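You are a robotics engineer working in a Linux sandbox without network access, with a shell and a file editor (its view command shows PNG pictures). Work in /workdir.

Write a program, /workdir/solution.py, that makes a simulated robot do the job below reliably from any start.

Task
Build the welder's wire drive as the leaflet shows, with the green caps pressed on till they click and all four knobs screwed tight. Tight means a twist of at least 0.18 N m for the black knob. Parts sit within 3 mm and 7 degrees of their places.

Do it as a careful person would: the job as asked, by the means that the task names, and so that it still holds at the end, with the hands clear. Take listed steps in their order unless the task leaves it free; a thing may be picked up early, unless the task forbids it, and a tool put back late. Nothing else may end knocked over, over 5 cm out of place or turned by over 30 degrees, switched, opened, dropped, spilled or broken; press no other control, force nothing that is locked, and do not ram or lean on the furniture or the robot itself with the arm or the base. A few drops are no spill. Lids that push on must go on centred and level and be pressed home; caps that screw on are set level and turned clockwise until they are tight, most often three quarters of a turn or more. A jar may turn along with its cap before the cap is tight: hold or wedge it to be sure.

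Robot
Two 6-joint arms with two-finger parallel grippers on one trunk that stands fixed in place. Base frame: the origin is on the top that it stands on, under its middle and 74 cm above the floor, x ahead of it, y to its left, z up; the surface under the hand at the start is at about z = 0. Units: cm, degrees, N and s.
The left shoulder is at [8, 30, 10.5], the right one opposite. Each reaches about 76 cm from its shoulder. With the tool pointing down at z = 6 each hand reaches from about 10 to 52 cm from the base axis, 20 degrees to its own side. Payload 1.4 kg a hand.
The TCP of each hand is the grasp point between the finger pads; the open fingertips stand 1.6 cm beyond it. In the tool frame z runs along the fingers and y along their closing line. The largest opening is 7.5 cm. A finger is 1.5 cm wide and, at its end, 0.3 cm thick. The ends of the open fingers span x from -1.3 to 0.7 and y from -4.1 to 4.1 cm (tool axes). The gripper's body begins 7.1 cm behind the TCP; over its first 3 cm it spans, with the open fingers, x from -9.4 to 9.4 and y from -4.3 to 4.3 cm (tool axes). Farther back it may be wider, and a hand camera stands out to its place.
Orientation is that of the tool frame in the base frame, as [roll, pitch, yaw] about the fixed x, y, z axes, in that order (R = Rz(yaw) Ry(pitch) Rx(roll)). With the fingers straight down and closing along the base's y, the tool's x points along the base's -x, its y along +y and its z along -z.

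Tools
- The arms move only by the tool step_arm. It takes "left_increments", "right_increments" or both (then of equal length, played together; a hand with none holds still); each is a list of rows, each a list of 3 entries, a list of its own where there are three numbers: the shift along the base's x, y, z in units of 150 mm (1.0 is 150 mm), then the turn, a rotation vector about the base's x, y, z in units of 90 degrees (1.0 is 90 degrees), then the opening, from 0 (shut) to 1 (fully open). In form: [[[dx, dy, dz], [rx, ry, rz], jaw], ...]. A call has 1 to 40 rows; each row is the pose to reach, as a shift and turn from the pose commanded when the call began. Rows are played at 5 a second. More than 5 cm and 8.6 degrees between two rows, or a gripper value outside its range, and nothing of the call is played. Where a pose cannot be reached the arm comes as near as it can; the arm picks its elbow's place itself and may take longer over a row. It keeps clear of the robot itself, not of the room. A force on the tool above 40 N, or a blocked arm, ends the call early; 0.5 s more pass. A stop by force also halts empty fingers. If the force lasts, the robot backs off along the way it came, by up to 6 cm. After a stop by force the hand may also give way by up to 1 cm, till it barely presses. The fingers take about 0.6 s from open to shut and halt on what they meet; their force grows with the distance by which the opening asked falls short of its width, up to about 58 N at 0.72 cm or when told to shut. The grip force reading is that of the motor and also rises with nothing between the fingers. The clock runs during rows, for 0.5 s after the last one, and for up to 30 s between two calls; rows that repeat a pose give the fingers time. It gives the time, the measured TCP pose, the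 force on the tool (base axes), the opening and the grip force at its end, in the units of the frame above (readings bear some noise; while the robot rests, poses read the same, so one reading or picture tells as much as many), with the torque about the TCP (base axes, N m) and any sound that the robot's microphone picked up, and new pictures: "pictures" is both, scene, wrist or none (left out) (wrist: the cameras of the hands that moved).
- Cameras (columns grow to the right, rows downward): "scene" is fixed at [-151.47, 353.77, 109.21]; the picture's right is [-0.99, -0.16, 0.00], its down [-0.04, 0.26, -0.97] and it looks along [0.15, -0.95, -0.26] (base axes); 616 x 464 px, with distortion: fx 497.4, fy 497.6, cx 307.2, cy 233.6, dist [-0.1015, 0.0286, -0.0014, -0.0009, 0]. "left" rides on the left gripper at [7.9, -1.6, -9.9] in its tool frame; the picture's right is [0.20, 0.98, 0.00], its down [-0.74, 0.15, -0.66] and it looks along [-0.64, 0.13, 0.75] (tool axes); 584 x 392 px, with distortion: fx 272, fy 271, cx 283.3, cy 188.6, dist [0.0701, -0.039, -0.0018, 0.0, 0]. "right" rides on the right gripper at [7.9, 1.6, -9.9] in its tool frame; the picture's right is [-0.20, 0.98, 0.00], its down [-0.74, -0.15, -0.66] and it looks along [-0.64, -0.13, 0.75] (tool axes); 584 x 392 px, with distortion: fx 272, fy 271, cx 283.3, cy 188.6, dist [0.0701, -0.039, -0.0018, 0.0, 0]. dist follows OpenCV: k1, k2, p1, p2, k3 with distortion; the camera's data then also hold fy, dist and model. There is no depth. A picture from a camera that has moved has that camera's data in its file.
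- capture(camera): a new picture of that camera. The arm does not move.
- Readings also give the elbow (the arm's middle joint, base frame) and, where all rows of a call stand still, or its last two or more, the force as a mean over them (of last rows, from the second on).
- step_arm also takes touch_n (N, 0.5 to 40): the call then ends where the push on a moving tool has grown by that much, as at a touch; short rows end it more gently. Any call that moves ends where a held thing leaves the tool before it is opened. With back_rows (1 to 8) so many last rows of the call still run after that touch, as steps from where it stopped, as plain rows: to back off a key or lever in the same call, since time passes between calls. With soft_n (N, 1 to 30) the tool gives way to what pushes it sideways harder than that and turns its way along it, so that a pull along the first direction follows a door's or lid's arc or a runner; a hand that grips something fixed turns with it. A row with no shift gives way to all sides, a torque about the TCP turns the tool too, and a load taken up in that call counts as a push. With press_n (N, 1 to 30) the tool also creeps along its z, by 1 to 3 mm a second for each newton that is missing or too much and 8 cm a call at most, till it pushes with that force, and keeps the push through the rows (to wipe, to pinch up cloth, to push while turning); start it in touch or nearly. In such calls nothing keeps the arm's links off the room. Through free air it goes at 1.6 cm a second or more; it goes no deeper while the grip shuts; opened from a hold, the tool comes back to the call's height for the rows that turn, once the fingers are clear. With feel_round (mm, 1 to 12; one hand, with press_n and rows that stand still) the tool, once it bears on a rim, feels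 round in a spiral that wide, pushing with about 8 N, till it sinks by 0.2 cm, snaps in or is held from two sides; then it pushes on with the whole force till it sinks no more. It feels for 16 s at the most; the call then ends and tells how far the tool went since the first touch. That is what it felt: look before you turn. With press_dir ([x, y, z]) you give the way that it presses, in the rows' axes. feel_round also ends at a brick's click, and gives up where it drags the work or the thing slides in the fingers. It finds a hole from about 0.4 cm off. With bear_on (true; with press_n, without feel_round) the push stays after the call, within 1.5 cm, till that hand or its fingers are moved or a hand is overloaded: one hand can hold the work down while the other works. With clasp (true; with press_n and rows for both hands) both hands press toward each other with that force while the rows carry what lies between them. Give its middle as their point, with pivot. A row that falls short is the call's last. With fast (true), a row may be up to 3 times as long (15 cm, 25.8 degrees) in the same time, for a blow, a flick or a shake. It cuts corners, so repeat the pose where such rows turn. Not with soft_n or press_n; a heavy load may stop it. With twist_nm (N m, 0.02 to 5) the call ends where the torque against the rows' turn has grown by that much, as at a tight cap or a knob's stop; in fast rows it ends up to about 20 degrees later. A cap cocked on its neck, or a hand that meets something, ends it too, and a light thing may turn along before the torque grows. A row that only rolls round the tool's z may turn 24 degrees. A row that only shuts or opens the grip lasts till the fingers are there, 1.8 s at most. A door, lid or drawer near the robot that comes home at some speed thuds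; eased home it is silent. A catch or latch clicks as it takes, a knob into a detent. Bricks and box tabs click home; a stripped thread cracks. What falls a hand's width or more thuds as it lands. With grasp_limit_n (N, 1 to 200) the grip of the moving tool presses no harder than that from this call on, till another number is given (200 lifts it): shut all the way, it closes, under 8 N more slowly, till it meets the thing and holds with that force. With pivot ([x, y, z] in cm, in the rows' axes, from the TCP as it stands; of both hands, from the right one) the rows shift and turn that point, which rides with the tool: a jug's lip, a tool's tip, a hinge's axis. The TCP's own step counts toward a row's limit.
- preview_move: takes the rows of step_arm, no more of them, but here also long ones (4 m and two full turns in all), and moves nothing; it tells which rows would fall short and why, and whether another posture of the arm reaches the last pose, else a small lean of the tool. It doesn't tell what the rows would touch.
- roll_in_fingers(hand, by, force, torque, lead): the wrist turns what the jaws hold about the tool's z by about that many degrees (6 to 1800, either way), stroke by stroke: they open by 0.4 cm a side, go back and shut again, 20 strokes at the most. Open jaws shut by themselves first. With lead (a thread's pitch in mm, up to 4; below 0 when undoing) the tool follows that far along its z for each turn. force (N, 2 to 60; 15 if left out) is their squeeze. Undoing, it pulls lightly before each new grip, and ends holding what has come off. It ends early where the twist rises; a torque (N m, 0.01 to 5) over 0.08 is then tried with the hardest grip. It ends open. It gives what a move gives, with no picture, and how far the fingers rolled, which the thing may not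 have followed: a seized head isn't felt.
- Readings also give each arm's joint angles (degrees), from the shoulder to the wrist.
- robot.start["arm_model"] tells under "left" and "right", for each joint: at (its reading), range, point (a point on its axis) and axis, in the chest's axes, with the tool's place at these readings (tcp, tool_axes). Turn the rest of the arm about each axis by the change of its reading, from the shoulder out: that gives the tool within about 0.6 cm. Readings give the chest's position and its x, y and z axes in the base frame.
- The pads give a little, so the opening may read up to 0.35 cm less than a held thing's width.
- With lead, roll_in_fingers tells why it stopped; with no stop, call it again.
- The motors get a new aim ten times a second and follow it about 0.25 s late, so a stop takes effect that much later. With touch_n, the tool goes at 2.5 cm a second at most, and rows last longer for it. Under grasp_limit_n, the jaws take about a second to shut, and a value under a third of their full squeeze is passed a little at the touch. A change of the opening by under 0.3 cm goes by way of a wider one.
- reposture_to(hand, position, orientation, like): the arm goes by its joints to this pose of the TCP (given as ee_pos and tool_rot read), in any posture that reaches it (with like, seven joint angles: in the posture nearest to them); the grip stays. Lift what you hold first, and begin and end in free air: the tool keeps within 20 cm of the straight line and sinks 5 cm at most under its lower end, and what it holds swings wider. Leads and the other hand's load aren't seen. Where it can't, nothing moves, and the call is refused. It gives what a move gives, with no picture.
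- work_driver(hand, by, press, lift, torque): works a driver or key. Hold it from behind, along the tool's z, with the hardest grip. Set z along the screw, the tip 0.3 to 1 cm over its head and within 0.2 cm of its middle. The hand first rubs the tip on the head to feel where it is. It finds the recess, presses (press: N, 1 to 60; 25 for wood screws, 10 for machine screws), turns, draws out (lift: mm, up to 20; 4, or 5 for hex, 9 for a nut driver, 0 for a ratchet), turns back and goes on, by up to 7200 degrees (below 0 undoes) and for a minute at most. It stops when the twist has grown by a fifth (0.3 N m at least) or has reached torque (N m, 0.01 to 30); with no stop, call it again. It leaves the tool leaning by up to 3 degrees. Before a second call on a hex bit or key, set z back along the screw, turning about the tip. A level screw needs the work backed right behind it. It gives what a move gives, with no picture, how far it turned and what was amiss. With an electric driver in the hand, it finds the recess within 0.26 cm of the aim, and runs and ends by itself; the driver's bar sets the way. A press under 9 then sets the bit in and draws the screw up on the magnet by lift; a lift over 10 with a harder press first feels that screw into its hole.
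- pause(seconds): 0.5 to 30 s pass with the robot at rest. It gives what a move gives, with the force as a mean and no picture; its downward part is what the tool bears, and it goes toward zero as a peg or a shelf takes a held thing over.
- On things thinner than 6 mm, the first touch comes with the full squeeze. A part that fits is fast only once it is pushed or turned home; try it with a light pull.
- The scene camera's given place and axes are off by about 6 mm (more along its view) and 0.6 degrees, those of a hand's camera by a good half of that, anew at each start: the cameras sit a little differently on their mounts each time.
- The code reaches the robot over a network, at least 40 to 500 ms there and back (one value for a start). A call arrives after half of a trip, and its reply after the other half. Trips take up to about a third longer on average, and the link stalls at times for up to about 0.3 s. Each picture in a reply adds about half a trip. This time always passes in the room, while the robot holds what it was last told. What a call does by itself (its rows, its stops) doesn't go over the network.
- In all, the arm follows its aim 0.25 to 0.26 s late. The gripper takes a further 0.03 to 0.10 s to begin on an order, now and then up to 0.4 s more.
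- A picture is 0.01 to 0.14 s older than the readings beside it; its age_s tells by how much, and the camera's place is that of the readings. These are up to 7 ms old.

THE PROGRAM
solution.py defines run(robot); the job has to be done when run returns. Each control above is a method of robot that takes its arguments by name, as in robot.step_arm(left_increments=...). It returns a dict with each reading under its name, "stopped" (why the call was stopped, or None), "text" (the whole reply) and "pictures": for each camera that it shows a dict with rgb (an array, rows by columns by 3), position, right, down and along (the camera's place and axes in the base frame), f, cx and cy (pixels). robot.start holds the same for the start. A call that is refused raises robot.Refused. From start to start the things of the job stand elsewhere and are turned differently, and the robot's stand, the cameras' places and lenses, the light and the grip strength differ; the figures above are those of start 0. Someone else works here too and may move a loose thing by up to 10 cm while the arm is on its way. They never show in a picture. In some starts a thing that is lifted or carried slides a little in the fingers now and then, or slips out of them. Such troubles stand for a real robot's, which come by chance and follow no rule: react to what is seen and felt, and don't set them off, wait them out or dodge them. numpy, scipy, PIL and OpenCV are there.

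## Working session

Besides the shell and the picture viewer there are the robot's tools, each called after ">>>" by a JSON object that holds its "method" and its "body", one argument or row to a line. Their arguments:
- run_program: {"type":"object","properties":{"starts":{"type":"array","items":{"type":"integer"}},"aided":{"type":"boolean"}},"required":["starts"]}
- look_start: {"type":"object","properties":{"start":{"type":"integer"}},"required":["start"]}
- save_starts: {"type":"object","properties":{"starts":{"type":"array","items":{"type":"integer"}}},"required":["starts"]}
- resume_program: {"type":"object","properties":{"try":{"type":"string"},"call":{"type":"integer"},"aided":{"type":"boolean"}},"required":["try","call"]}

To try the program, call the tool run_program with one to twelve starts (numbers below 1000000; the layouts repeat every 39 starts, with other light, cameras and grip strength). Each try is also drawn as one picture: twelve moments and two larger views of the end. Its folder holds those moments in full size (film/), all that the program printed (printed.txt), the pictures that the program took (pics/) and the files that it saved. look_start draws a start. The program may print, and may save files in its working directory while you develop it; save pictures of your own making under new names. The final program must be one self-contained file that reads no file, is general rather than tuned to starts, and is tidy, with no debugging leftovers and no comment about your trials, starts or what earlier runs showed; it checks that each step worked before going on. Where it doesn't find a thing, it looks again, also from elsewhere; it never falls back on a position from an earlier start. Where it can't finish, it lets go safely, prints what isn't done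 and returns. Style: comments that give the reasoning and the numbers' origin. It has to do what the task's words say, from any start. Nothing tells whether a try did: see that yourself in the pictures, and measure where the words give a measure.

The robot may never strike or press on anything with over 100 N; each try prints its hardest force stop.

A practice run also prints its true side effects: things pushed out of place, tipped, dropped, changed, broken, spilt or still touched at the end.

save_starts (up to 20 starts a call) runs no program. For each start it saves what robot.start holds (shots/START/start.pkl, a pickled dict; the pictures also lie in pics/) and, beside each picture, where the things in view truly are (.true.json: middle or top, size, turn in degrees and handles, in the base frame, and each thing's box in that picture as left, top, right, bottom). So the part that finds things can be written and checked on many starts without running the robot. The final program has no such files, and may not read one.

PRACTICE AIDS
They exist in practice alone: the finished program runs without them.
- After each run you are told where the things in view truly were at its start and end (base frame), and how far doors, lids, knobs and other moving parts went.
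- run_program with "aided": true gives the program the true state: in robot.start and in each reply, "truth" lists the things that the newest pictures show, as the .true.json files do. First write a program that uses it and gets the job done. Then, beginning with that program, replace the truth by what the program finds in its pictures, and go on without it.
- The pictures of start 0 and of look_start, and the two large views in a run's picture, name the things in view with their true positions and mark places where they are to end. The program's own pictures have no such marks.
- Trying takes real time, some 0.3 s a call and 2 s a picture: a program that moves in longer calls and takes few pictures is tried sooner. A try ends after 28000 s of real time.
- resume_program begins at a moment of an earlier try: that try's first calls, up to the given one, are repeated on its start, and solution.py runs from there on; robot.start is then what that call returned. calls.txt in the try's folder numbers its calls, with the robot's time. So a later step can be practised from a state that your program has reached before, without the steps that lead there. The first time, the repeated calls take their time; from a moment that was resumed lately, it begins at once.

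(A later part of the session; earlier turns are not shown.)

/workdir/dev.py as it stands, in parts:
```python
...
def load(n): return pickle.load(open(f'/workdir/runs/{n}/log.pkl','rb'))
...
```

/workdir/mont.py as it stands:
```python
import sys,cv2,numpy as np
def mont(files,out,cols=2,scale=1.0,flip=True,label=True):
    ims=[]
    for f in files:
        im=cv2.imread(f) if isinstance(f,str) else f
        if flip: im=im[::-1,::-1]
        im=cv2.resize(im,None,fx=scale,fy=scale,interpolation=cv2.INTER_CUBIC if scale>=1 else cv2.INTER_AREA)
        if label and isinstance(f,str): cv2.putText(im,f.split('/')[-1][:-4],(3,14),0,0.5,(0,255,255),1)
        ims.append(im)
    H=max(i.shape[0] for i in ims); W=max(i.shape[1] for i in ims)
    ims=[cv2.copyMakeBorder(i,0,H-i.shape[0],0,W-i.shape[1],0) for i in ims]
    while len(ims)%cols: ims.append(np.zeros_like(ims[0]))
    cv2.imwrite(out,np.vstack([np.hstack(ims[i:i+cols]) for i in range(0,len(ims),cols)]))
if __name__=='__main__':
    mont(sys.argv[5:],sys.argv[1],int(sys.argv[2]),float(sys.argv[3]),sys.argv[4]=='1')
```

View /workdir/pics/m.png

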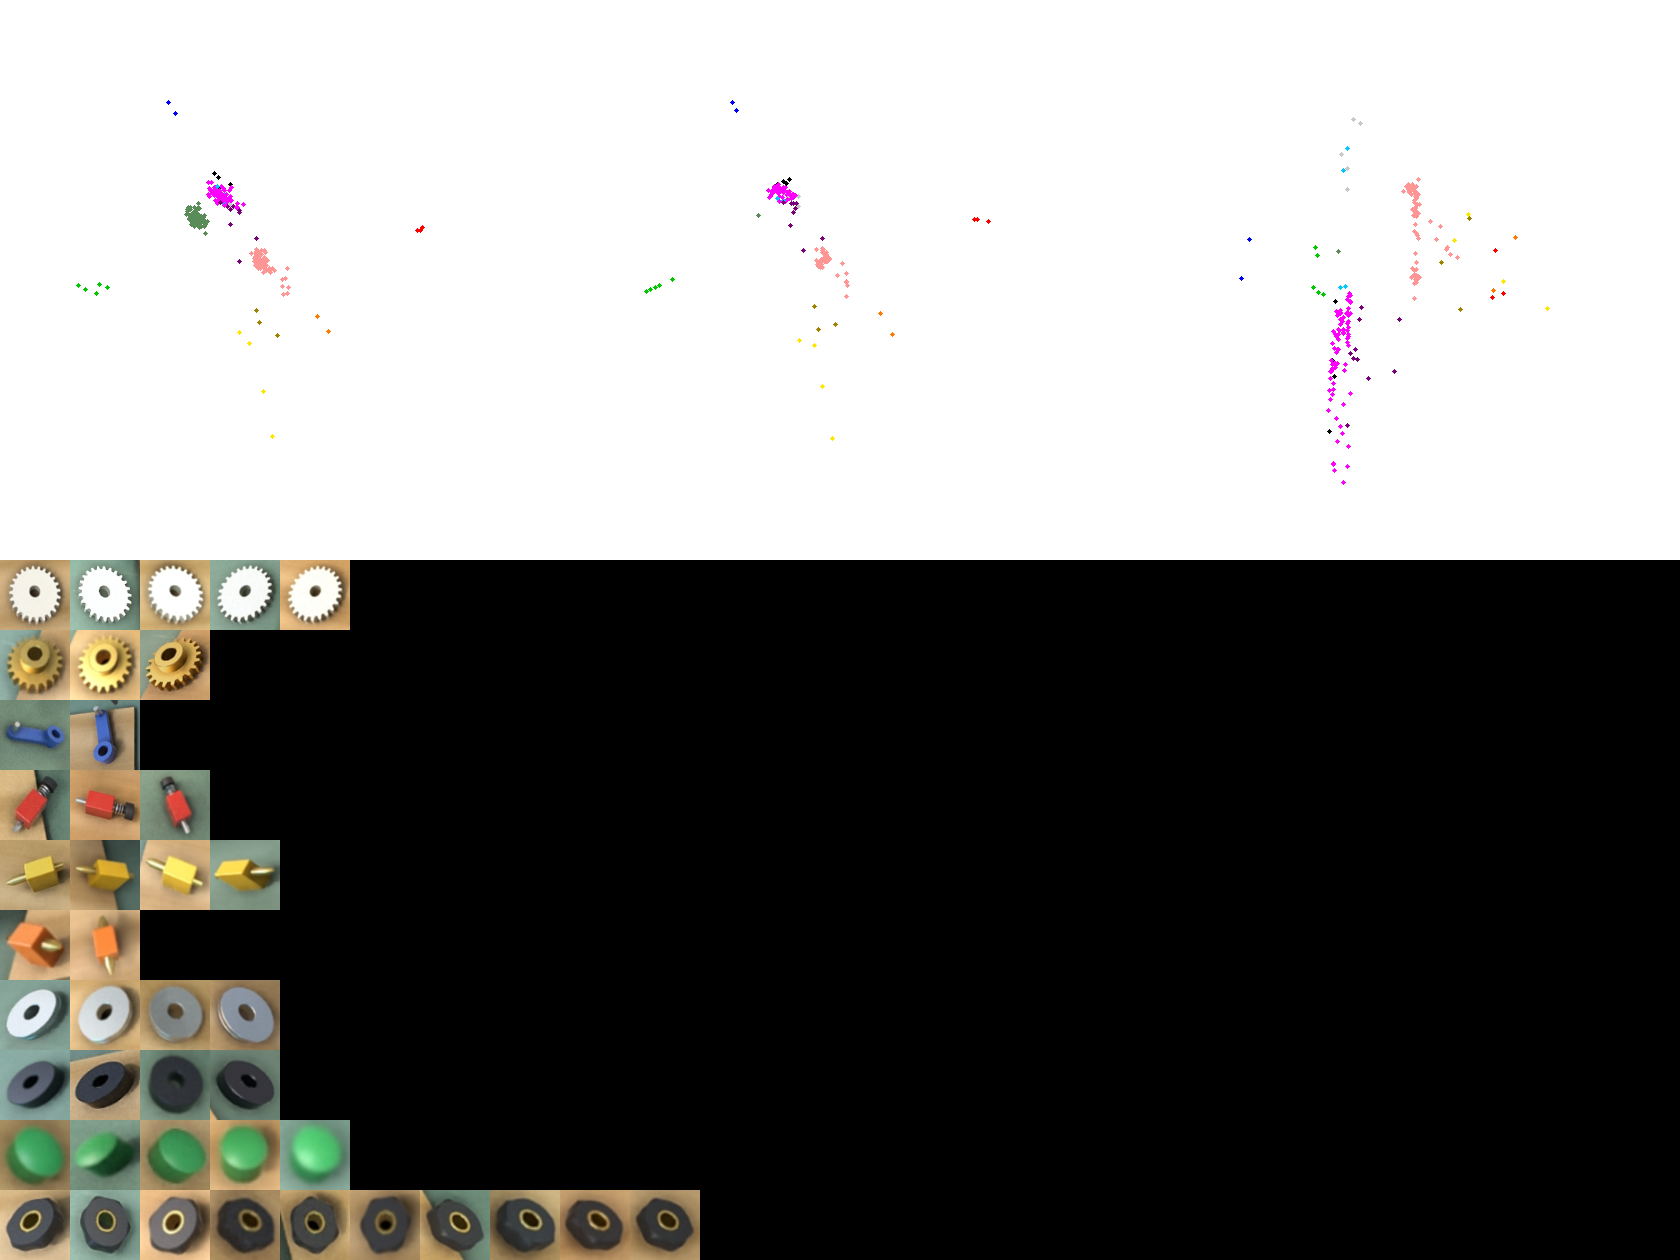

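```bash
cd /workdir; python - <<'E'
from dev import *
log,shots,start=load('008_start5')
for l in log[-32:]: print(l['T'][:3,3]-l['cmd'][:3,3],l['q']-l['qc'],l['F'],l['M'],l['t'])
print(log[-1]['text']); print(start['arm_model']['right']); print(list(start))
E
```

```text
[-0.13 -0.04 -0.04] [-0.54 -0.08  0.06  0.25 -0.39 -0.61] [ 0.  -0.6  0.2] [0.02 0.03 0.01] 48.4
[-0.02 -0.01  0.  ] [ 0.05 -0.41  0.42 -0.37  0.07  0.36] [-1.8 -0.4 -2.2] [ 0.04 -0.03  0.01] 51.8
[-0.06 -0.02  0.05] [-0.1  -0.38  0.43 -0.28 -0.19 -0.08] [-2.3 -0.5 -2.7] [ 0.04 -0.02  0.05] 55.2
[ 0.12 -0.18  0.05] [-0.1   0.31 -0.3  -0.1   0.01 -0.14] [ 0.3  1.  -1.3] [-0.05 -0.02 -0.08] 59.8
[ 0.03  0.1  -0.12] [ 0.25  0.25  0.12 -0.15  0.03  0.66] [1.6 0.8 0.2] [ 0.    0.04 -0.02] 62.5
[-0.11  0.06 -0.05] [ 0.24 -0.14  0.15 -0.02  0.23 -0.14] [-2.6  2.4 -4.8] [-0.07 -0.04  0.06] 66.5
[-0.11 -0.05 -0.08] [-0.03 -0.34  0.45 -0.16 -0.02  0.08] [-2.6  0.1 -2.5] [-0.02  0.01 -0.07] 69.2
[-0.12 -0.05 -0.01] [ 0.01 -0.01 -0.06  0.27  0.15  0.11] [ 0.8 -0.9 -0.2] [-0.03  0.01 -0.03] 74.8
[ 0.04 -0.07 -0.1 ] [-0.15  0.03  0.28 -0.23 -0.09 -0.29] [ 0.1 -0.7 -1. ] [ 0.02 -0.02  0.05] 80.2
[-0.    0.05  0.12] [ 0.    0.   -0.2   0.1  -0.27 -0.2 ] [ 0.6 -0.7  0.8] [0.   0.02 0.01] 82.2
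[ 0.04 -0.04  0.18] [ 0.26  0.07 -0.45  0.23  0.41  0.36] [2.7 0.8 2. ] [ 0.01  0.08 -0.07] 84.2
[-0.03  0.01 -0.01] [-0.24 -0.2   0.18 -0.19 -0.3   0.29] [-1.3  0.2 -1. ] [-0.02  0.    0.01] 87.7
[-0.03  0.    0.02] [-0.26 -0.33  0.33 -0.31 -0.3  -0.02] [-1.6 -0.8  0.6] [ 0.02 -0.02  0.05] 88.7
[0.12 0.04 0.01] [-0.14  0.2  -0.22 -0.09 -0.3   0.19] [ 3.6 -0.6  1.4] [ 0.05  0.05 -0.07] 90.1
[0.15 0.15 0.01] [ 0.2   0.32 -0.28  0.05 -0.3   0.43] [3.4 0.  1.6] [ 0.03  0.01 -0.02] 91.5
[-0.17  0.08  0.01] [-0.04 -0.3   0.38  0.01 -0.3   0.09] [-4.6  1.5 -2.3] [ 0.01 -0.01  0.01] 92.8
[-0.01  0.01  0.  ] [-0.14  0.02  0.05  0.02 -0.3  -0.11] [ 1.5 -0.8  1.2] [0.01 0.   0.  ] 94.2
[-0.11  0.2   0.  ] [ 0.16 -0.3   0.38  0.01 -0.3   0.39] [ 0.6 -0.2 -0.3] [ 0.05 -0.02 -0.01] 95.6
[-0.15  0.01 -0.03] [-0.27 -0.29  0.4  -0.01 -0.3   0.06] [-1.2  0.1 -0.2] [ 0.03 -0.02 -0.01] 97.0
[ 0.02 -0.09 -0.05] [-0.34  0.2  -0.02 -0.09 -0.3  -0.21] [ 1.3 -0.5 -0.4] [ 0.03 -0.02  0.03] 98.3
[-0.04  0.03 -0.21] [-0.14  0.02  0.54 -0.37 -0.3  -0.01] [-0.2 -0.5 -0.4] [-0.02 -0.05  0.02] 99.6
[-0.06  0.05 -0.02] [-0.14  0.1   0.08  0.11 -0.3  -0.01] [ 1.3 -0.9  2.5] [0.04 0.09 0.08] 101.0
[-0.07  0.    0.  ] [-0.14 -0.    0.01  0.08 -0.3  -0.11] [ 3.5 -0.6  1.9] [0.02 0.05 0.01] 102.4
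[-0.04  0.05 -0.14] [-0.04  0.    0.38 -0.29 -0.2  -0.01] [-2.6  0.3 -1.1] [0.02 0.01 0.02] 103.8
[-0.01 -0.01 -0.04] [ 0.25 -0.28  0.4  -0.43  0.46  0.54] [-1.8 -0.4 -1.2] [-0.04  0.   -0.01] 105.3
[-0.11 -0.05  0.03] [-0.34 -0.2   0.18  0.01 -0.5  -0.41] [ 3.5 -2.3  2.4] [0.06 0.05 0.07] 106.6
[-0.04 -0.05  0.  ] [-0.23  0.06  0.01  0.07 -0.23 -0.33] [ 3.7 -0.6  1.6] [0.07 0.05 0.04] 108.2
[ 0.01 -0.01  0.05] [-0.04 -0.5   0.28 -0.39  0.   -0.01] [2.7 1.  1. ] [-0.05  0.05 -0.07] 109.1
[0.09 0.01 0.01] [ 0.11 -0.02 -0.   -0.19  0.    0.34] [ 3.1 -1.1  1.3] [-0.04  0.03 -0.07] 110.5
[0.06 0.06 0.01] [ 0.26 -0.1   0.08 -0.19  0.1  -0.11] [ 2.9 -1.2  1. ] [0.08 0.08 0.06] 111.5
[ 0.04 -0.03  0.01] [ 0.   -0.02 -0.   -0.09  0.   -0.36] [1.  0.1 0.8] [0.   0.02 0.1 ] 113.0
[-0.01 -0.07  0.  ] [-0.24 -0.1   0.08 -0.09  0.    0.09] [-0.4 -0.3 -0.1] [ 0.01 -0.01  0.  ] 114.2
time: 114.2
left_ee_pos: [33.88, 30.1, 42.04]
left_tool_rot: [-179.8, 75.0, -179.8]
left_wrist_force: [-0.6, -0.4, -0.3]
left_torque: [0.01, 0.02, -0.01]
left_width: 1.5
left_finger_force: 0.1
left_joint angles: [-0.4, -29.1, 0.0, 84.2, 49.9, 89.7, 0.0]
left_elbow: [-4.89, 29.91, 33.6]
right_ee_pos: [29.24, -35.07, 13.3]
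right_tool_rot: [180.0, 0.1, 167.5]
right_wrist_force: [-0.4, -0.3, -0.1]
right_torque: [0.01, -0.01, 0.0]
right_width: 1.5
right_finger_force: 0.1
right_joint angles: [-12.4, 2.0, 0.0, 100.7, 77.2, 90.0, 0.1]
right_elbow: [8.9, -30.59, 36.91]
right joints allow a turn about the tool's z of: [120.0, -120.0]
chest position: [0.0, 0.01, 10.48]
chest axes: [[1.0, 0.0, 0.0], [0.0, 1.0, 0.0], [0.0, 0.0, 1.0]]
{'at': [-62.22, 21.32, 0.0, 80.81, 76.85, 90.63, -61.99], 'range': [[-148.0, 173.0], [-88.0, 118.0], [0.0, 0.0], [2.0, 175.0], [-88.0, 88.0], [2.0, 178.0], [-118.0, 118.0]], 'point': [[6.0, -30.0, -4.09], [6.93, -31.77, 0.0], [6.93, -31.77, 0.0], [11.41, -40.26, 24.6], [23.16, -62.57, 25.32], [25.06, -66.18, 17.99], [23.22, -62.76, 14.39]], 'axis': [[0.0, 0.0, 1.0], [0.8847, 0.4661, 0.0], [0.0, 0.0, 0.0], [0.8847, 0.4661, 0.0], [0.8847, 0.4661, 0.0], [-0.466, 0.8846, -0.0179], [-0.0014, -0.021, -0.9998]], 'slides': [False, False, False, False, False, False, False], 'tcp': [18.8, -63.02, 1.3], 'tool_axes': [[-1.0, 0.004, 0.0013], [0.004, 0.9998, -0.021], [-0.0014, -0.021, -0.9998]]}
['stopped', 'text', 'time', 'left_ee_pos', 'left_tool_rot', 'left_wrist_force', 'left_torque', 'left_width', 'left_finger_force', 'left_joint angles', 'left_elbow', 'right_ee_pos', 'right_tool_rot', 'right_wrist_force', 'right_torque', 'right_width', 'right_finger_force', 'right_joint angles', 'right_elbow', 'chest position', 'chest axes', 'truth', 'arm_model']
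```

```bash
cd /workdir && ls && ls src && cat src/a_geom.py && cat src/b_shape.py
```

```text
P_body.pkl
P_finger.pkl
P_parts.pkl
base0.py
dev.py
kin.pkl
lst.py
lst2.py
mont.py
pics
posed.pkl
runs
shots
solution.py
src
start0
t1.py
t10.py
t11.py
t12.py
t13.py
t2.py
t3.py
t4.py
t5.py
t6.py
t7.py
t8.py
t9.py
t_kin.py
t_log.py
viz.py
a_geom.py
b_shape.py
c_models.py
d_view.py
x_basic.py
x_run8.py
import functools
import itertools

import cv2
import numpy as np
from scipy import ndimage
from scipy.spatial import ConvexHull
from scipy.spatial.transform import Rotation

# ----------------------------------------------------------------------------
# Rigid motions. Lengths are in cm, angles in degrees, poses are 4 x 4 arrays.
# ----------------------------------------------------------------------------
X, Y, Z = np.eye(3)
DOWN = np.diag([-1.0, 1.0, -1.0])  # fingers down, the camera on the robot's side


def unit(v):
    v = np.asarray(v, float)
    return v / np.maximum(np.linalg.norm(v, axis=-1, keepdims=True), 1e-12)


def norm(v):
    return float(np.linalg.norm(v))


def rot(axis, degrees=1.0):
    return cv2.Rodrigues(np.radians(degrees) * np.asarray(axis, float))[0]


def rotvec(R):
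    return Rotation.from_matrix(R[:3, :3]).as_rotvec(degrees=True)


def pose(R=None, p=(0, 0, 0)):
    T = np.eye(4)
    if R is not None:
        T[:3, :3] = R
    T[:3, 3] = p
    return T


def inv(T):
    return pose(T[:3, :3].T, -T[:3, :3].T @ T[:3, 3])


def apply(T, points):
    return np.asarray(points, float) @ T[:3, :3].T + T[:3, 3]


def shifted(T, d):
    return pose(T[:3, :3], T[:3, 3] + d)


def turned(T, R, about):
    """T after the rotation R about the point `about`, both in T's parent frame."""
    return pose(R @ T[:3, :3], about + R @ (T[:3, 3] - about))


def angle(a, b):
    return float(np.degrees(np.arccos(np.clip(unit(a) @ unit(b), -1, 1))))


def swing(a, b):
    """The least rotation that takes direction a to direction b."""
    axis = np.cross(a, b)
    if norm(axis) < 1e-9:
        axis = np.cross(a, X if abs(unit(a)[0]) < 0.9 else Y)
    return rot(unit(axis), angle(a, b))


def gap(A, B):
    """Distance and angle between two poses."""
    return norm(A[:3, 3] - B[:3, 3]), norm(rotvec(A[:3, :3] @ B[:3, :3].T))


def blend(A, B, s):
    turn = rotvec(B[:3, :3] @ A[:3, :3].T)
    return pose(rot(turn, s) @ A[:3, :3], A[:3, 3] + s * (B[:3, 3] - A[:3, 3]))


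def heading(v):
    return float(np.degrees(np.arctan2(v[1], v[0])))


def wrap(a, period=360.0):
    return (a + period / 2) % period - period / 2


class Kinematics:
    """One arm: a turntable, three parallel pitch joints, a side swing and a roll."""

    USED = [0, 1, 3, 4, 5, 6]  # the third of the seven listed joints is a dummy

    def __init__(self, model, chest):
        self.at = np.array(model["at"])[self.USED]
        self.range = np.array(model["range"])[self.USED]
        self.points = apply(chest, np.array(model["point"])[self.USED])
        self.axes = unit(np.array(model["axis"])[self.USED] @ chest[:3, :3].T)
        axes = Rotation.from_matrix(np.array(model["tool_axes"]).T).as_matrix()
        self.tool = chest @ pose(axes, model["tcp"])
        self.base = self.points[0] * [1, 1, 0]
        self.azimuth = heading(np.cross(self.axes[1], Z))
        # The swing and roll axes cross in the wrist point. The fingers stand beside the roll axis.
        wrist = self.points[5] + self.axes[5] * ((self.points[4] - self.points[5]) @ self.axes[5])
        self.wrist = apply(inv(self.tool), wrist)
        out = rot(Z, self.azimuth) @ X
        # The links as complex numbers in the arm's upright plane.
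        flat = [complex((p - self.base) @ out, p[2]) for p in (*self.points[1:4], wrist)]
        self.shoulder, self.links = flat[0], np.diff(flat)
        self.slope = np.angle(complex(self.tool[:3, 2] @ out, self.tool[2, 2]))
        self.side = np.degrees(np.arcsin(self.tool[:3, 2] @ self.axes[1]))

    def frames(self, q):
        """The motion of each link from the model's posture to the joint angles q."""
        T, result = np.eye(4), []
        for point, axis, change in zip(self.points, self.axes, q - self.at):
            R = rot(axis, change)
            T = T @ pose(R, point - R @ point)
            result.append(T)
        return result

    def forward(self, q):
        return self.frames(q)[-1] @ self.tool

    def inverse(self, T):
        """Joint angles for the tool pose T (limits unchecked), or None if it is too far."""
        z = T[:3, 2]
        wrist = apply(T, self.wrist) - self.base
        reach = np.hypot(wrist[0], wrist[1])
        c, s = wrist[:2] / max(reach, 1e-9)
        pitch = np.angle(complex(z[0] * c + z[1] * s, z[2])) - self.slope
        upper, fore, last = self.links
        aim = complex(reach, wrist[2]) - last * np.exp(1j * pitch) - self.shoulder
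        bend = (abs(upper) ** 2 + abs(aim) ** 2 - abs(fore) ** 2) / (2 * abs(upper) * abs(aim))
        if abs(bend) > 0.995:
            return None
        elbow = abs(upper) * np.exp(1j * (np.angle(aim) + np.arccos(bend)))
        lifts = np.degrees([0, np.angle(elbow / upper), np.angle((aim - elbow) / fore), pitch])
        q = self.at.copy()
        q[0] += wrap(heading(wrist) - self.azimuth) * self.axes[0, 2]
        q[1:4] -= wrap(np.diff(lifts))
        side = np.degrees(np.arcsin(np.clip(z[1] * c - z[0] * s, -1, 1)))
        q[4] += (side - self.side) * np.sign(np.cross(self.axes[4], self.tool[:3, 2]) @ self.axes[1])
        rest = self.forward(q)[:3, :3].T @ T[:3, 0]
        q[5] += heading(rest) * np.sign(self.axes[5] @ self.tool[:3, 2])
        return q

    def margin(self, q):
        """Degrees left to the nearest joint limit; far below 0 for no solution."""
        if q is None:
            return -90.0
        return float(np.minimum(q - self.range[:, 0], self.range[:, 1] - q).min())


# ----------------------------------------------------------------------------
# Shapes: unions of convex solids. One model serves for seeing and for keeping clear.
# ----------------------------------------------------------------------------
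def box(xs, ys, zs):
    return np.array(list(itertools.product(xs, ys, zs)), float)


def circle(radius, z, count=24):
    """A closed level outline round the z axis; the radius may vary from corner to corner."""
    turn = np.linspace(0, 2 * np.pi, count + 1)
    radius = np.resize(radius, count + 1)
    return np.stack([radius * np.cos(turn), radius * np.sin(turn), np.full(count + 1, z)], 1)


def lathed(profile, at=(0, 0, 0), axis=Z):
    """The corners of a round solid, from (radius, height) pairs."""
    count = 24 if max(radius for radius, _ in profile) > 0.6 else 14
    rings = np.vstack([circle(radius, z, count)[:-1] for radius, z in profile])
    return apply(pose(swing(Z, axis), at), rings)


def rod(radius, start, end, at=(0, 0, 0), axis=Z):
    return lathed([(radius, start), (radius, end)], at, axis)


class Shape:
    """Convex solids, and lines drawn on their faces, with points sampled along all edges."""

    def __init__(self, solids, lines=(), step=0.2):
        self.solids = solids
        edges, planes = [], []
        for corners in solids:
            hull = ConvexHull(corners)
            normals = hull.equations[:, :3]
            planes.append(np.unique(hull.equations.round(4), axis=0))
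            for face, opposite in np.argwhere(hull.neighbors > np.arange(len(normals))[:, None]):
                one, other = normals[face], normals[hull.neighbors[face, opposite]]
                if one @ other < 0.9999:
                    edges.append((*corners[np.delete(hull.simplices[face], opposite)], one, other))
        edges += [(a, b, normal, normal) for line, normal in lines for a, b in zip(line, line[1:])]
        self.planes = np.vstack(planes)
        self.firsts = np.cumsum([0] + [len(p) for p in planes[:-1]])
        start, end, one, other = np.array(edges).transpose(1, 0, 2)
        length = np.linalg.norm(end - start, axis=1)
        counts = np.maximum(np.round(length / step), 1).astype(int)
        edge = np.repeat(np.arange(len(edges)), counts)
        along = np.concatenate([(np.arange(n) + 0.5) / n for n in counts])
        points = start[edge] + along[:, None] * (end - start)[edge]
        # An edge does not show where it is buried, or where another solid carries a face on flush.
        out, across = unit(one + other)[edge], unit(one - other)[edge]
        buried, covered, left, right = (self.distance(points + 0.02 * way) < -0.005
                                        for way in (0, out, across, -across))
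        shown = ~buried & (covered | ~(left | right))
        self.points, edge = points[shown], edge[shown]
        self.strokes = ((end - start) / counts[:, None])[edge]
        self.sides = np.stack([one[edge], other[edge]])
        # The facets of a round solid meet at under 30 degrees and show only in its outline.
        bend = np.sum(one * other, axis=1)[edge]
        self.sharp = (bend < 0.86) | (bend > 0.9999)
        self.corners = np.vstack(solids)
        self.middle = (self.corners.min(0) + self.corners.max(0)) / 2
        self.radius = np.linalg.norm(self.corners - self.middle, axis=1).max()

    def distance(self, points):
        """How far outside the points are at least; below 0 inside."""
        heights = points @ self.planes[:, :3].T + self.planes[:, 3]
        return np.maximum.reduceat(heights, self.firsts, axis=1).min(1)

    def hides(self, points, eye, grown=-0.03):
        """Whether the line from each point to the eye passes through the shape."""
        way = unit(points - eye)
        near = np.linalg.norm(np.cross(way, self.middle - eye), axis=1) < self.radius + 2 * abs(grown)
        start = points[near] @ self.planes[:, :3].T + self.planes[:, 3] - grown
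        drop = start - (self.planes @ [*eye, 1] - grown) + 1e-12
        cut = start / drop
        enters = np.maximum.reduceat(np.where(drop > 0, cut, 0), self.firsts, axis=1)
        leaves = np.minimum.reduceat(np.where(drop < 0, cut, 1), self.firsts, axis=1)
        near[near] = (np.maximum(enters, 0) < np.minimum(leaves, 1)).any(1)
        return near

    def edges_from(self, eye):
        """The sample points that show as edges from there, with their strokes."""
        facing = np.sum(self.sides * (eye - self.points), axis=2) > 0
        chosen = np.flatnonzero((facing[0] != facing[1]) | (self.sharp & facing[0]))
        chosen = chosen[~self.hides(self.points[chosen], eye)]
        return self.points[chosen], self.strokes[chosen]
```

```bash
cd /workdir && cat src/c_models.py && cat src/d_view.py
```

```text
# ----------------------------------------------------------------------------
# The gripper, measured from its outline in the hand cameras. The left one mirrors the right.
# ----------------------------------------------------------------------------
BLADE = np.vstack([box((-0.43, 0.63), (0, 0.26), [1.4]), box((-1.53, 0.62), (0, 0.48), [0.24]),
                   box((-2.46, 0.6), (0, 0.71), [-1.15])])
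HEEL = np.vstack([BLADE[-4:], (-6.34, 0.35, -4.74), (-4.6, 2.2, -5.5), (-5.1, 1, -6.5)])
FINGERS = {
    1: [BLADE, np.vstack([HEEL, (0.61, 2.51, -5.5), (0.62, 0.43, -6.23), box((-5.1, 0.62), [2.49], [-6.23])]),
        box((-8, -2.8), (0, 2.5), (-7.8, -6.8))],
    -1: [BLADE, np.vstack([HEEL, (0.58, 2.33, -5), (0.36, 0.43, -6.93), box((-5.1, 0.36), [2.52], [-6.93])]),
         box((-1.79, 0.64), (-3.53, 1), (-7.3, -6.46))]}
RAIL = box((-8, 0.23), (-3.61, 3.61), (-9.7, -7.22))


@functools.lru_cache(maxsize=None)
def gripper(width, mirror):
    """The fingers at an opening, with their rail. Black on black, they show only in outline."""
    solids = [(solid + width / 2 * Y) * [1, side, 1] for side in FINGERS for solid in FINGERS[side]]
    shape = Shape([solid * [1, mirror, 1] for solid in solids + [RAIL]], step=0.3)
    shape.sharp[:] = False
    return shape


# ----------------------------------------------------------------------------
# The drive's body, measured in pictures. Its frame: the middle of the plate's top, x to the back.
# ----------------------------------------------------------------------------
PLATE_HEIGHT = 6.25
DRIVE_POST, PIVOT_POST, PINION_POST = np.array([(-2.44, 3.6, 0), (3.96, 8.21, 0), (-4.96, 0, 0)])
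TENSIONER_FRAME, OUTER_FRAME, MIDDLE_FRAME = np.array([(4.68, 3.6, 0), (-0.54, 8, 0), (-0.54, 0, 0)])
ARM_HEADING = -123.0
SHOULDER, POST_TOP, PINION_POST_TOP = 2.55, 3.64, 2.21


def ledge(half_length, inner, height):
    """A bar along x at y = inner, whose top slopes inward as a lead-in."""
    return np.vstack([box((-half_length, half_length), [inner], (0, height - 0.16)),
                      box((-half_length, half_length), [inner + 0.27], (0, height))])


def frame(at, half_x, half_y, height):
    bars = [ledge(half_x, half_y - 0.27, height), ledge(half_y, half_x - 0.27, height)]
    return [apply(pose(rot(Z, 90 * n), at), bars[n % 2]) for n in range(4)]


def body_solids():
    side = frame(OUTER_FRAME, 0.95, 1.35, 0.72) + frame(TENSIONER_FRAME, 1.67, 1.16, 0.46)
    for post in DRIVE_POST, PIVOT_POST:
        side += [rod(0.485, 0, SHOULDER, post), rod(0.37, SHOULDER, POST_TOP, post)]
    for turn in 0, 180:
        stop = pose(rot(Z, ARM_HEADING), PIVOT_POST) @ pose(rot(Z, turn), 2.2 * X)
        side.append(apply(stop, ledge(0.4, 0.9, 0.52)))
    middle = [box((-7.96, 7.94), (-10.45, 10.45), (-0.81, -0.1)), rod(0.485, 0, PINION_POST_TOP, PINION_POST)]
    return middle + frame(MIDDLE_FRAME, 0.95, 1.05, 0.72) + side + [solid * [1, -1, 1] for solid in side]


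BODY = Shape(body_solids(), step=0.4)


# ----------------------------------------------------------------------------
# The parts, measured likewise. Each stands upright on the origin, as it will sit on the body.
# ----------------------------------------------------------------------------
def bore(radius, top):
    return [(circle(radius, top), Z), (circle(radius, 0), -Z)]


def toothed(count, radius):
    root = radius - 0.31
    tooth = np.vstack([box([root - 0.04], (-0.18, 0.18), (0, 1.2)), box([radius], (-0.1, 0.1), (0, 1.2))])
    return [rod(root, 0, 1.2)] + [tooth @ rot(Z, 360 * n / count) for n in range(count)]


def nose(start, end, axis):
    return lathed([(0.29, start), (0.29, end - 0.4), (0.1, end)], 1.86 * Z, axis)


SHAPES = {
    "gear": Shape(toothed(24, 2.54), bore(0.54, 1.2)),
    "pinion": Shape(toothed(20, 2.12) + [rod(1.09, 1.2, 2.38)], bore(0.55, 2.38)),
    "arm": Shape([rod(1.1, 0, 2.5), np.vstack([box([0.5], (-0.8, 0.8), (0, 1.2)), rod(0.8, 0, 1.2, 5.5 * X)]),
                  lathed([(0.4, 1.2), (0.4, 3.23), (0.31, 3.35)], 5.5 * X)], bore(0.56, 2.5)),
    "tensioner": Shape([box((-1.29, 1.29), (-0.78, 0.78), (0, 2)), rod(0.22, -2.5, -1.29, 0.7 * Z, X),
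                        rod(0.48, 1.29, 2.4, 1.31 * Z, X), rod(0.72, 2.4, 3.15, 1.31 * Z, X)]),
    "yellow": Shape([box((-0.97, 0.97), (-0.57, 0.57), (0, 2.66)), rod(0.3, -1.5, -0.97, 1.86 * Z, X), nose(0.97, 2.45, X)]),
    "orange": Shape([box((-0.67, 0.67), (-0.57, 0.57), (0, 2.66)), nose(0.67, 1.48, X), nose(0.67, 1.48, -X)]),
    "steel": Shape([rod(1.85, 0, 0.46), rod(1.55, 0.1, 1.1), rod(1.85, 0.74, 1.2)], bore(0.56, 1.2)),
    "roller": Shape([rod(1.5, 0, 1.2)], bore(0.455, 1.2)),
    "cap": Shape([lathed([(0.785, 0), (0.785, 1.27), (0.4, 1.38)])], bore(0.4, 0)[1:]),
    "knob": Shape([rod(0.89, 0, 0.5), np.vstack([circle(radius, z, 28)[:-1] for radius, z in (
        (1.15, 0.5), ((1.43, 1.34, 1.3, 1.34), 0.68), ((1.43, 1.34, 1.3, 1.34), 1.55), (1.15, 1.8))])],
        bore(0.39, 1.8) + bore(0.55, 1.8))}


# ----------------------------------------------------------------------------
# Pictures, and fitting a shape's edges to them.
# ----------------------------------------------------------------------------
def moved(T, change, about):
    """T after a small move: a turn (last three numbers) about a point, then a shift."""
    return shifted(turned(T, rot(change[3:]), about), change[:3])


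def spread_of(shift, turn, arm=(0, 0, 0)):
    """Columns of one-sigma moves: shifts, and turns about a point that lies `arm` behind the thing."""
    spread = np.eye(6)
    spread[:3, 3:] = np.radians(np.cross(np.eye(3), arm).T)
    return spread * np.r_[np.broadcast_to(shift, 3), np.broadcast_to(turn, 3)]


class Match:
    """A fitted pose, its information matrix, and how much of the edge length was found."""

    def __init__(self, T, information=None, support=0.0, length=0.0):
        self.T, self.information, self.support, self.length = T, information, support, length


class View:
    """A picture with the pose of its camera."""

    def __init__(self, picture, camera):
        self.camera = camera
        self.focal = np.array([picture["f"], picture["fy"]])
        self.centre = np.array([picture["cx"], picture["cy"]])
        self.lens = picture["dist"]
        self.rgb = cv2.GaussianBlur(np.asarray(picture["rgb"], np.float32), (0, 0), 0.6)
        self.size = np.array(self.rgb.shape[1::-1])
        self.slopes = [cv2.Scharr(self.rgb, -1, *order, scale=1 / 32) for order in ((1, 0), (0, 1))]
        self.grain = float(np.median(np.linalg.norm(self.slopes[0][::4, ::4], axis=2)))

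    @property
    def eye(self):
        return self.camera[:3, 3]

    def distort(self, flat):
        k1, k2, p1, p2, k3 = self.lens
        x, y = flat[..., 0], flat[..., 1]
        r2 = np.minimum(x * x + y * y, 2.0)  # beyond the picture's corners the series folds back
        scale = 1 + r2 * (k1 + r2 * (k2 + r2 * k3))
        return np.stack([x * scale + 2 * p1 * x * y + p2 * (r2 + 2 * x * x),
                         y * scale + 2 * p2 * x * y + p1 * (r2 + 2 * y * y)], -1)

    def project(self, points):
        local = (points - self.eye) @ self.camera[:3, :3]
        flat = np.clip(local[..., :2] / np.maximum(local[..., 2:], 1e-3), -5, 5)
        return self.distort(flat) * self.focal + self.centre

    def rays(self, pixels):
        flat = seen = (np.asarray(pixels, float) - self.centre) / self.focal
        for _ in range(4):
            flat = flat + seen - self.distort(flat)
        return unit(np.concatenate([flat, np.ones_like(flat[..., :1])], -1)) @ self.camera[:3, :3].T

    def shows(self, points, blockers=(), border=3):
        """Which points lie in the picture and behind none of the (shape, pose, margin) blockers."""
        pixels = self.project(points)
        shown = ((pixels > border) & (pixels < self.size - 1 - border)).all(1)
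        for shape, T, margin in blockers:
            back = inv(T)
            shown[shown] = ~shape.hides(apply(back, points[shown]), apply(back, self.eye), margin)
        return shown

    def outline(self, shape, T, blockers):
        """The visible edge samples: their points, pixels, normals and lengths in pixels."""
        points, strokes = shape.edges_from(apply(inv(T), self.eye))
        points, strokes = apply(T, points), strokes @ T[:3, :3].T
        shown = self.shows(points, blockers)
        pixels = self.project(points[shown])
        along = self.project(points[shown] + strokes[shown]) - pixels
        return points[shown], pixels, unit(along)[:, ::-1] * [1, -1], np.linalg.norm(along, axis=1)

    def crossings(self, pixels, normals, reach):
        """Offsets and strengths (0 to 1) of the clearest edges that cross each search line."""
        offsets = np.arange(-reach - 0.5, reach + 0.6, 0.5)
        grid = (pixels[:, None] + normals[:, None] * offsets[:, None]).astype(np.float32)
        dx, dy = (cv2.remap(slope, grid, None, cv2.INTER_CUBIC) for slope in self.slopes)
        nx, ny = normals.T.astype(np.float32)[:, :, None, None]
        across = np.linalg.norm(dx * nx + dy * ny, axis=2)
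        along = np.linalg.norm(dx * ny - dy * nx, axis=2)[:, 1:-1]
        before, here, after = across[:, :-2], across[:, 1:-1], across[:, 2:]
        # An edge counts by how far it stands out of the grain and of the shading at that brightness.
        bright = cv2.remap(self.rgb, grid, None, cv2.INTER_LINEAR).mean(2)[:, 1:-1]
        clear = np.maximum(here - along - self.grain, 0) * ((here > before) & (here >= after))
        strength = clear / (clear + 1.5 + self.grain + 0.05 * bright)
        exact = offsets[1:-1] + 0.25 * (after - before) / np.maximum(2 * here - before - after, 1e-6)
        best = np.argsort(-strength, axis=1)[:, :min(2 + int(reach / 3), 7)]
        return np.take_along_axis(exact, best, 1), np.take_along_axis(strength, best, 1)

    def fit(self, shape, T, spread, blockers=()):
        """Lay a shape's edges on the picture's, from the guess T with the doubts `spread`.

        The first round searches the whole range of doubt from many random starts; later rounds
        only polish. Each sample is drawn softly to the edges near it, so gaps and clutter do no harm.
        """
        about = apply(T, shape.middle)
        count = spread.shape[1]
        state = np.zeros(count)
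        for first in (True, False, False):
            change = spread @ state
            points, pixels, normals, lengths = self.outline(shape, moved(T, change, about), blockers)
            if len(points) < 8:
                return Match(T)
            push = np.stack([np.sum((self.project(points + 0.01 * axis) - pixels) * normals, 1) * 100
                             for axis in (X, Y, Z)], 1)
            effect = np.hstack([push, np.radians(np.cross(points - about - change[:3], push))])
            lever = effect @ spread
            reach = np.clip(2.5 * np.median(np.linalg.norm(lever, axis=1)) + 2, 3, 30) if first else 3
            offsets, strengths = self.crossings(pixels, normals, reach)
            weights = lengths / 5  # errors along an edge are alike over about five pixels

            def pull(steps, blur):
                misses = (offsets - (steps @ lever.T)[..., None]).astype(np.float32)
                return strengths * np.exp(-np.minimum(0.5 * (misses / np.float32(blur)) ** 2, 30))

            def merit(steps, blur):
                return np.log(0.15 + pull(steps, blur).max(2)) @ weights - 0.5 * np.sum((state + steps) ** 2, 1)

            steps, blur = np.zeros((1, count)), max(reach / 7, 1.0)
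            if reach > 3:
                steps = np.vstack([steps, np.random.default_rng(0).normal(size=(int(30 * reach), count))])
                steps = steps[np.argsort(-merit(steps, blur))[:int(reach)]]
            for blur in np.geomspace(blur, 0.7, 9 if first else 4):
                shares = pull(steps, blur)
                shares *= (weights / (0.15 + shares.sum(2)))[..., None] / blur ** 2
                stiffness = (lever.T * shares.sum(2)[:, None]) @ lever + np.eye(count)
                force = np.sum(shares * offsets, 2) @ lever - state
                steps = np.linalg.solve(stiffness, force[..., None])[..., 0]
            best = np.argmax(merit(steps, 0.8))
            state = state + steps[best]
        found = pull(steps[best][None], 1.0)[0].max(1)
        return Match(moved(T, spread @ state, about), (effect.T * shares[best].sum(1)) @ effect,
                     float(found @ lengths / lengths.sum()), float(lengths.sum()))
```

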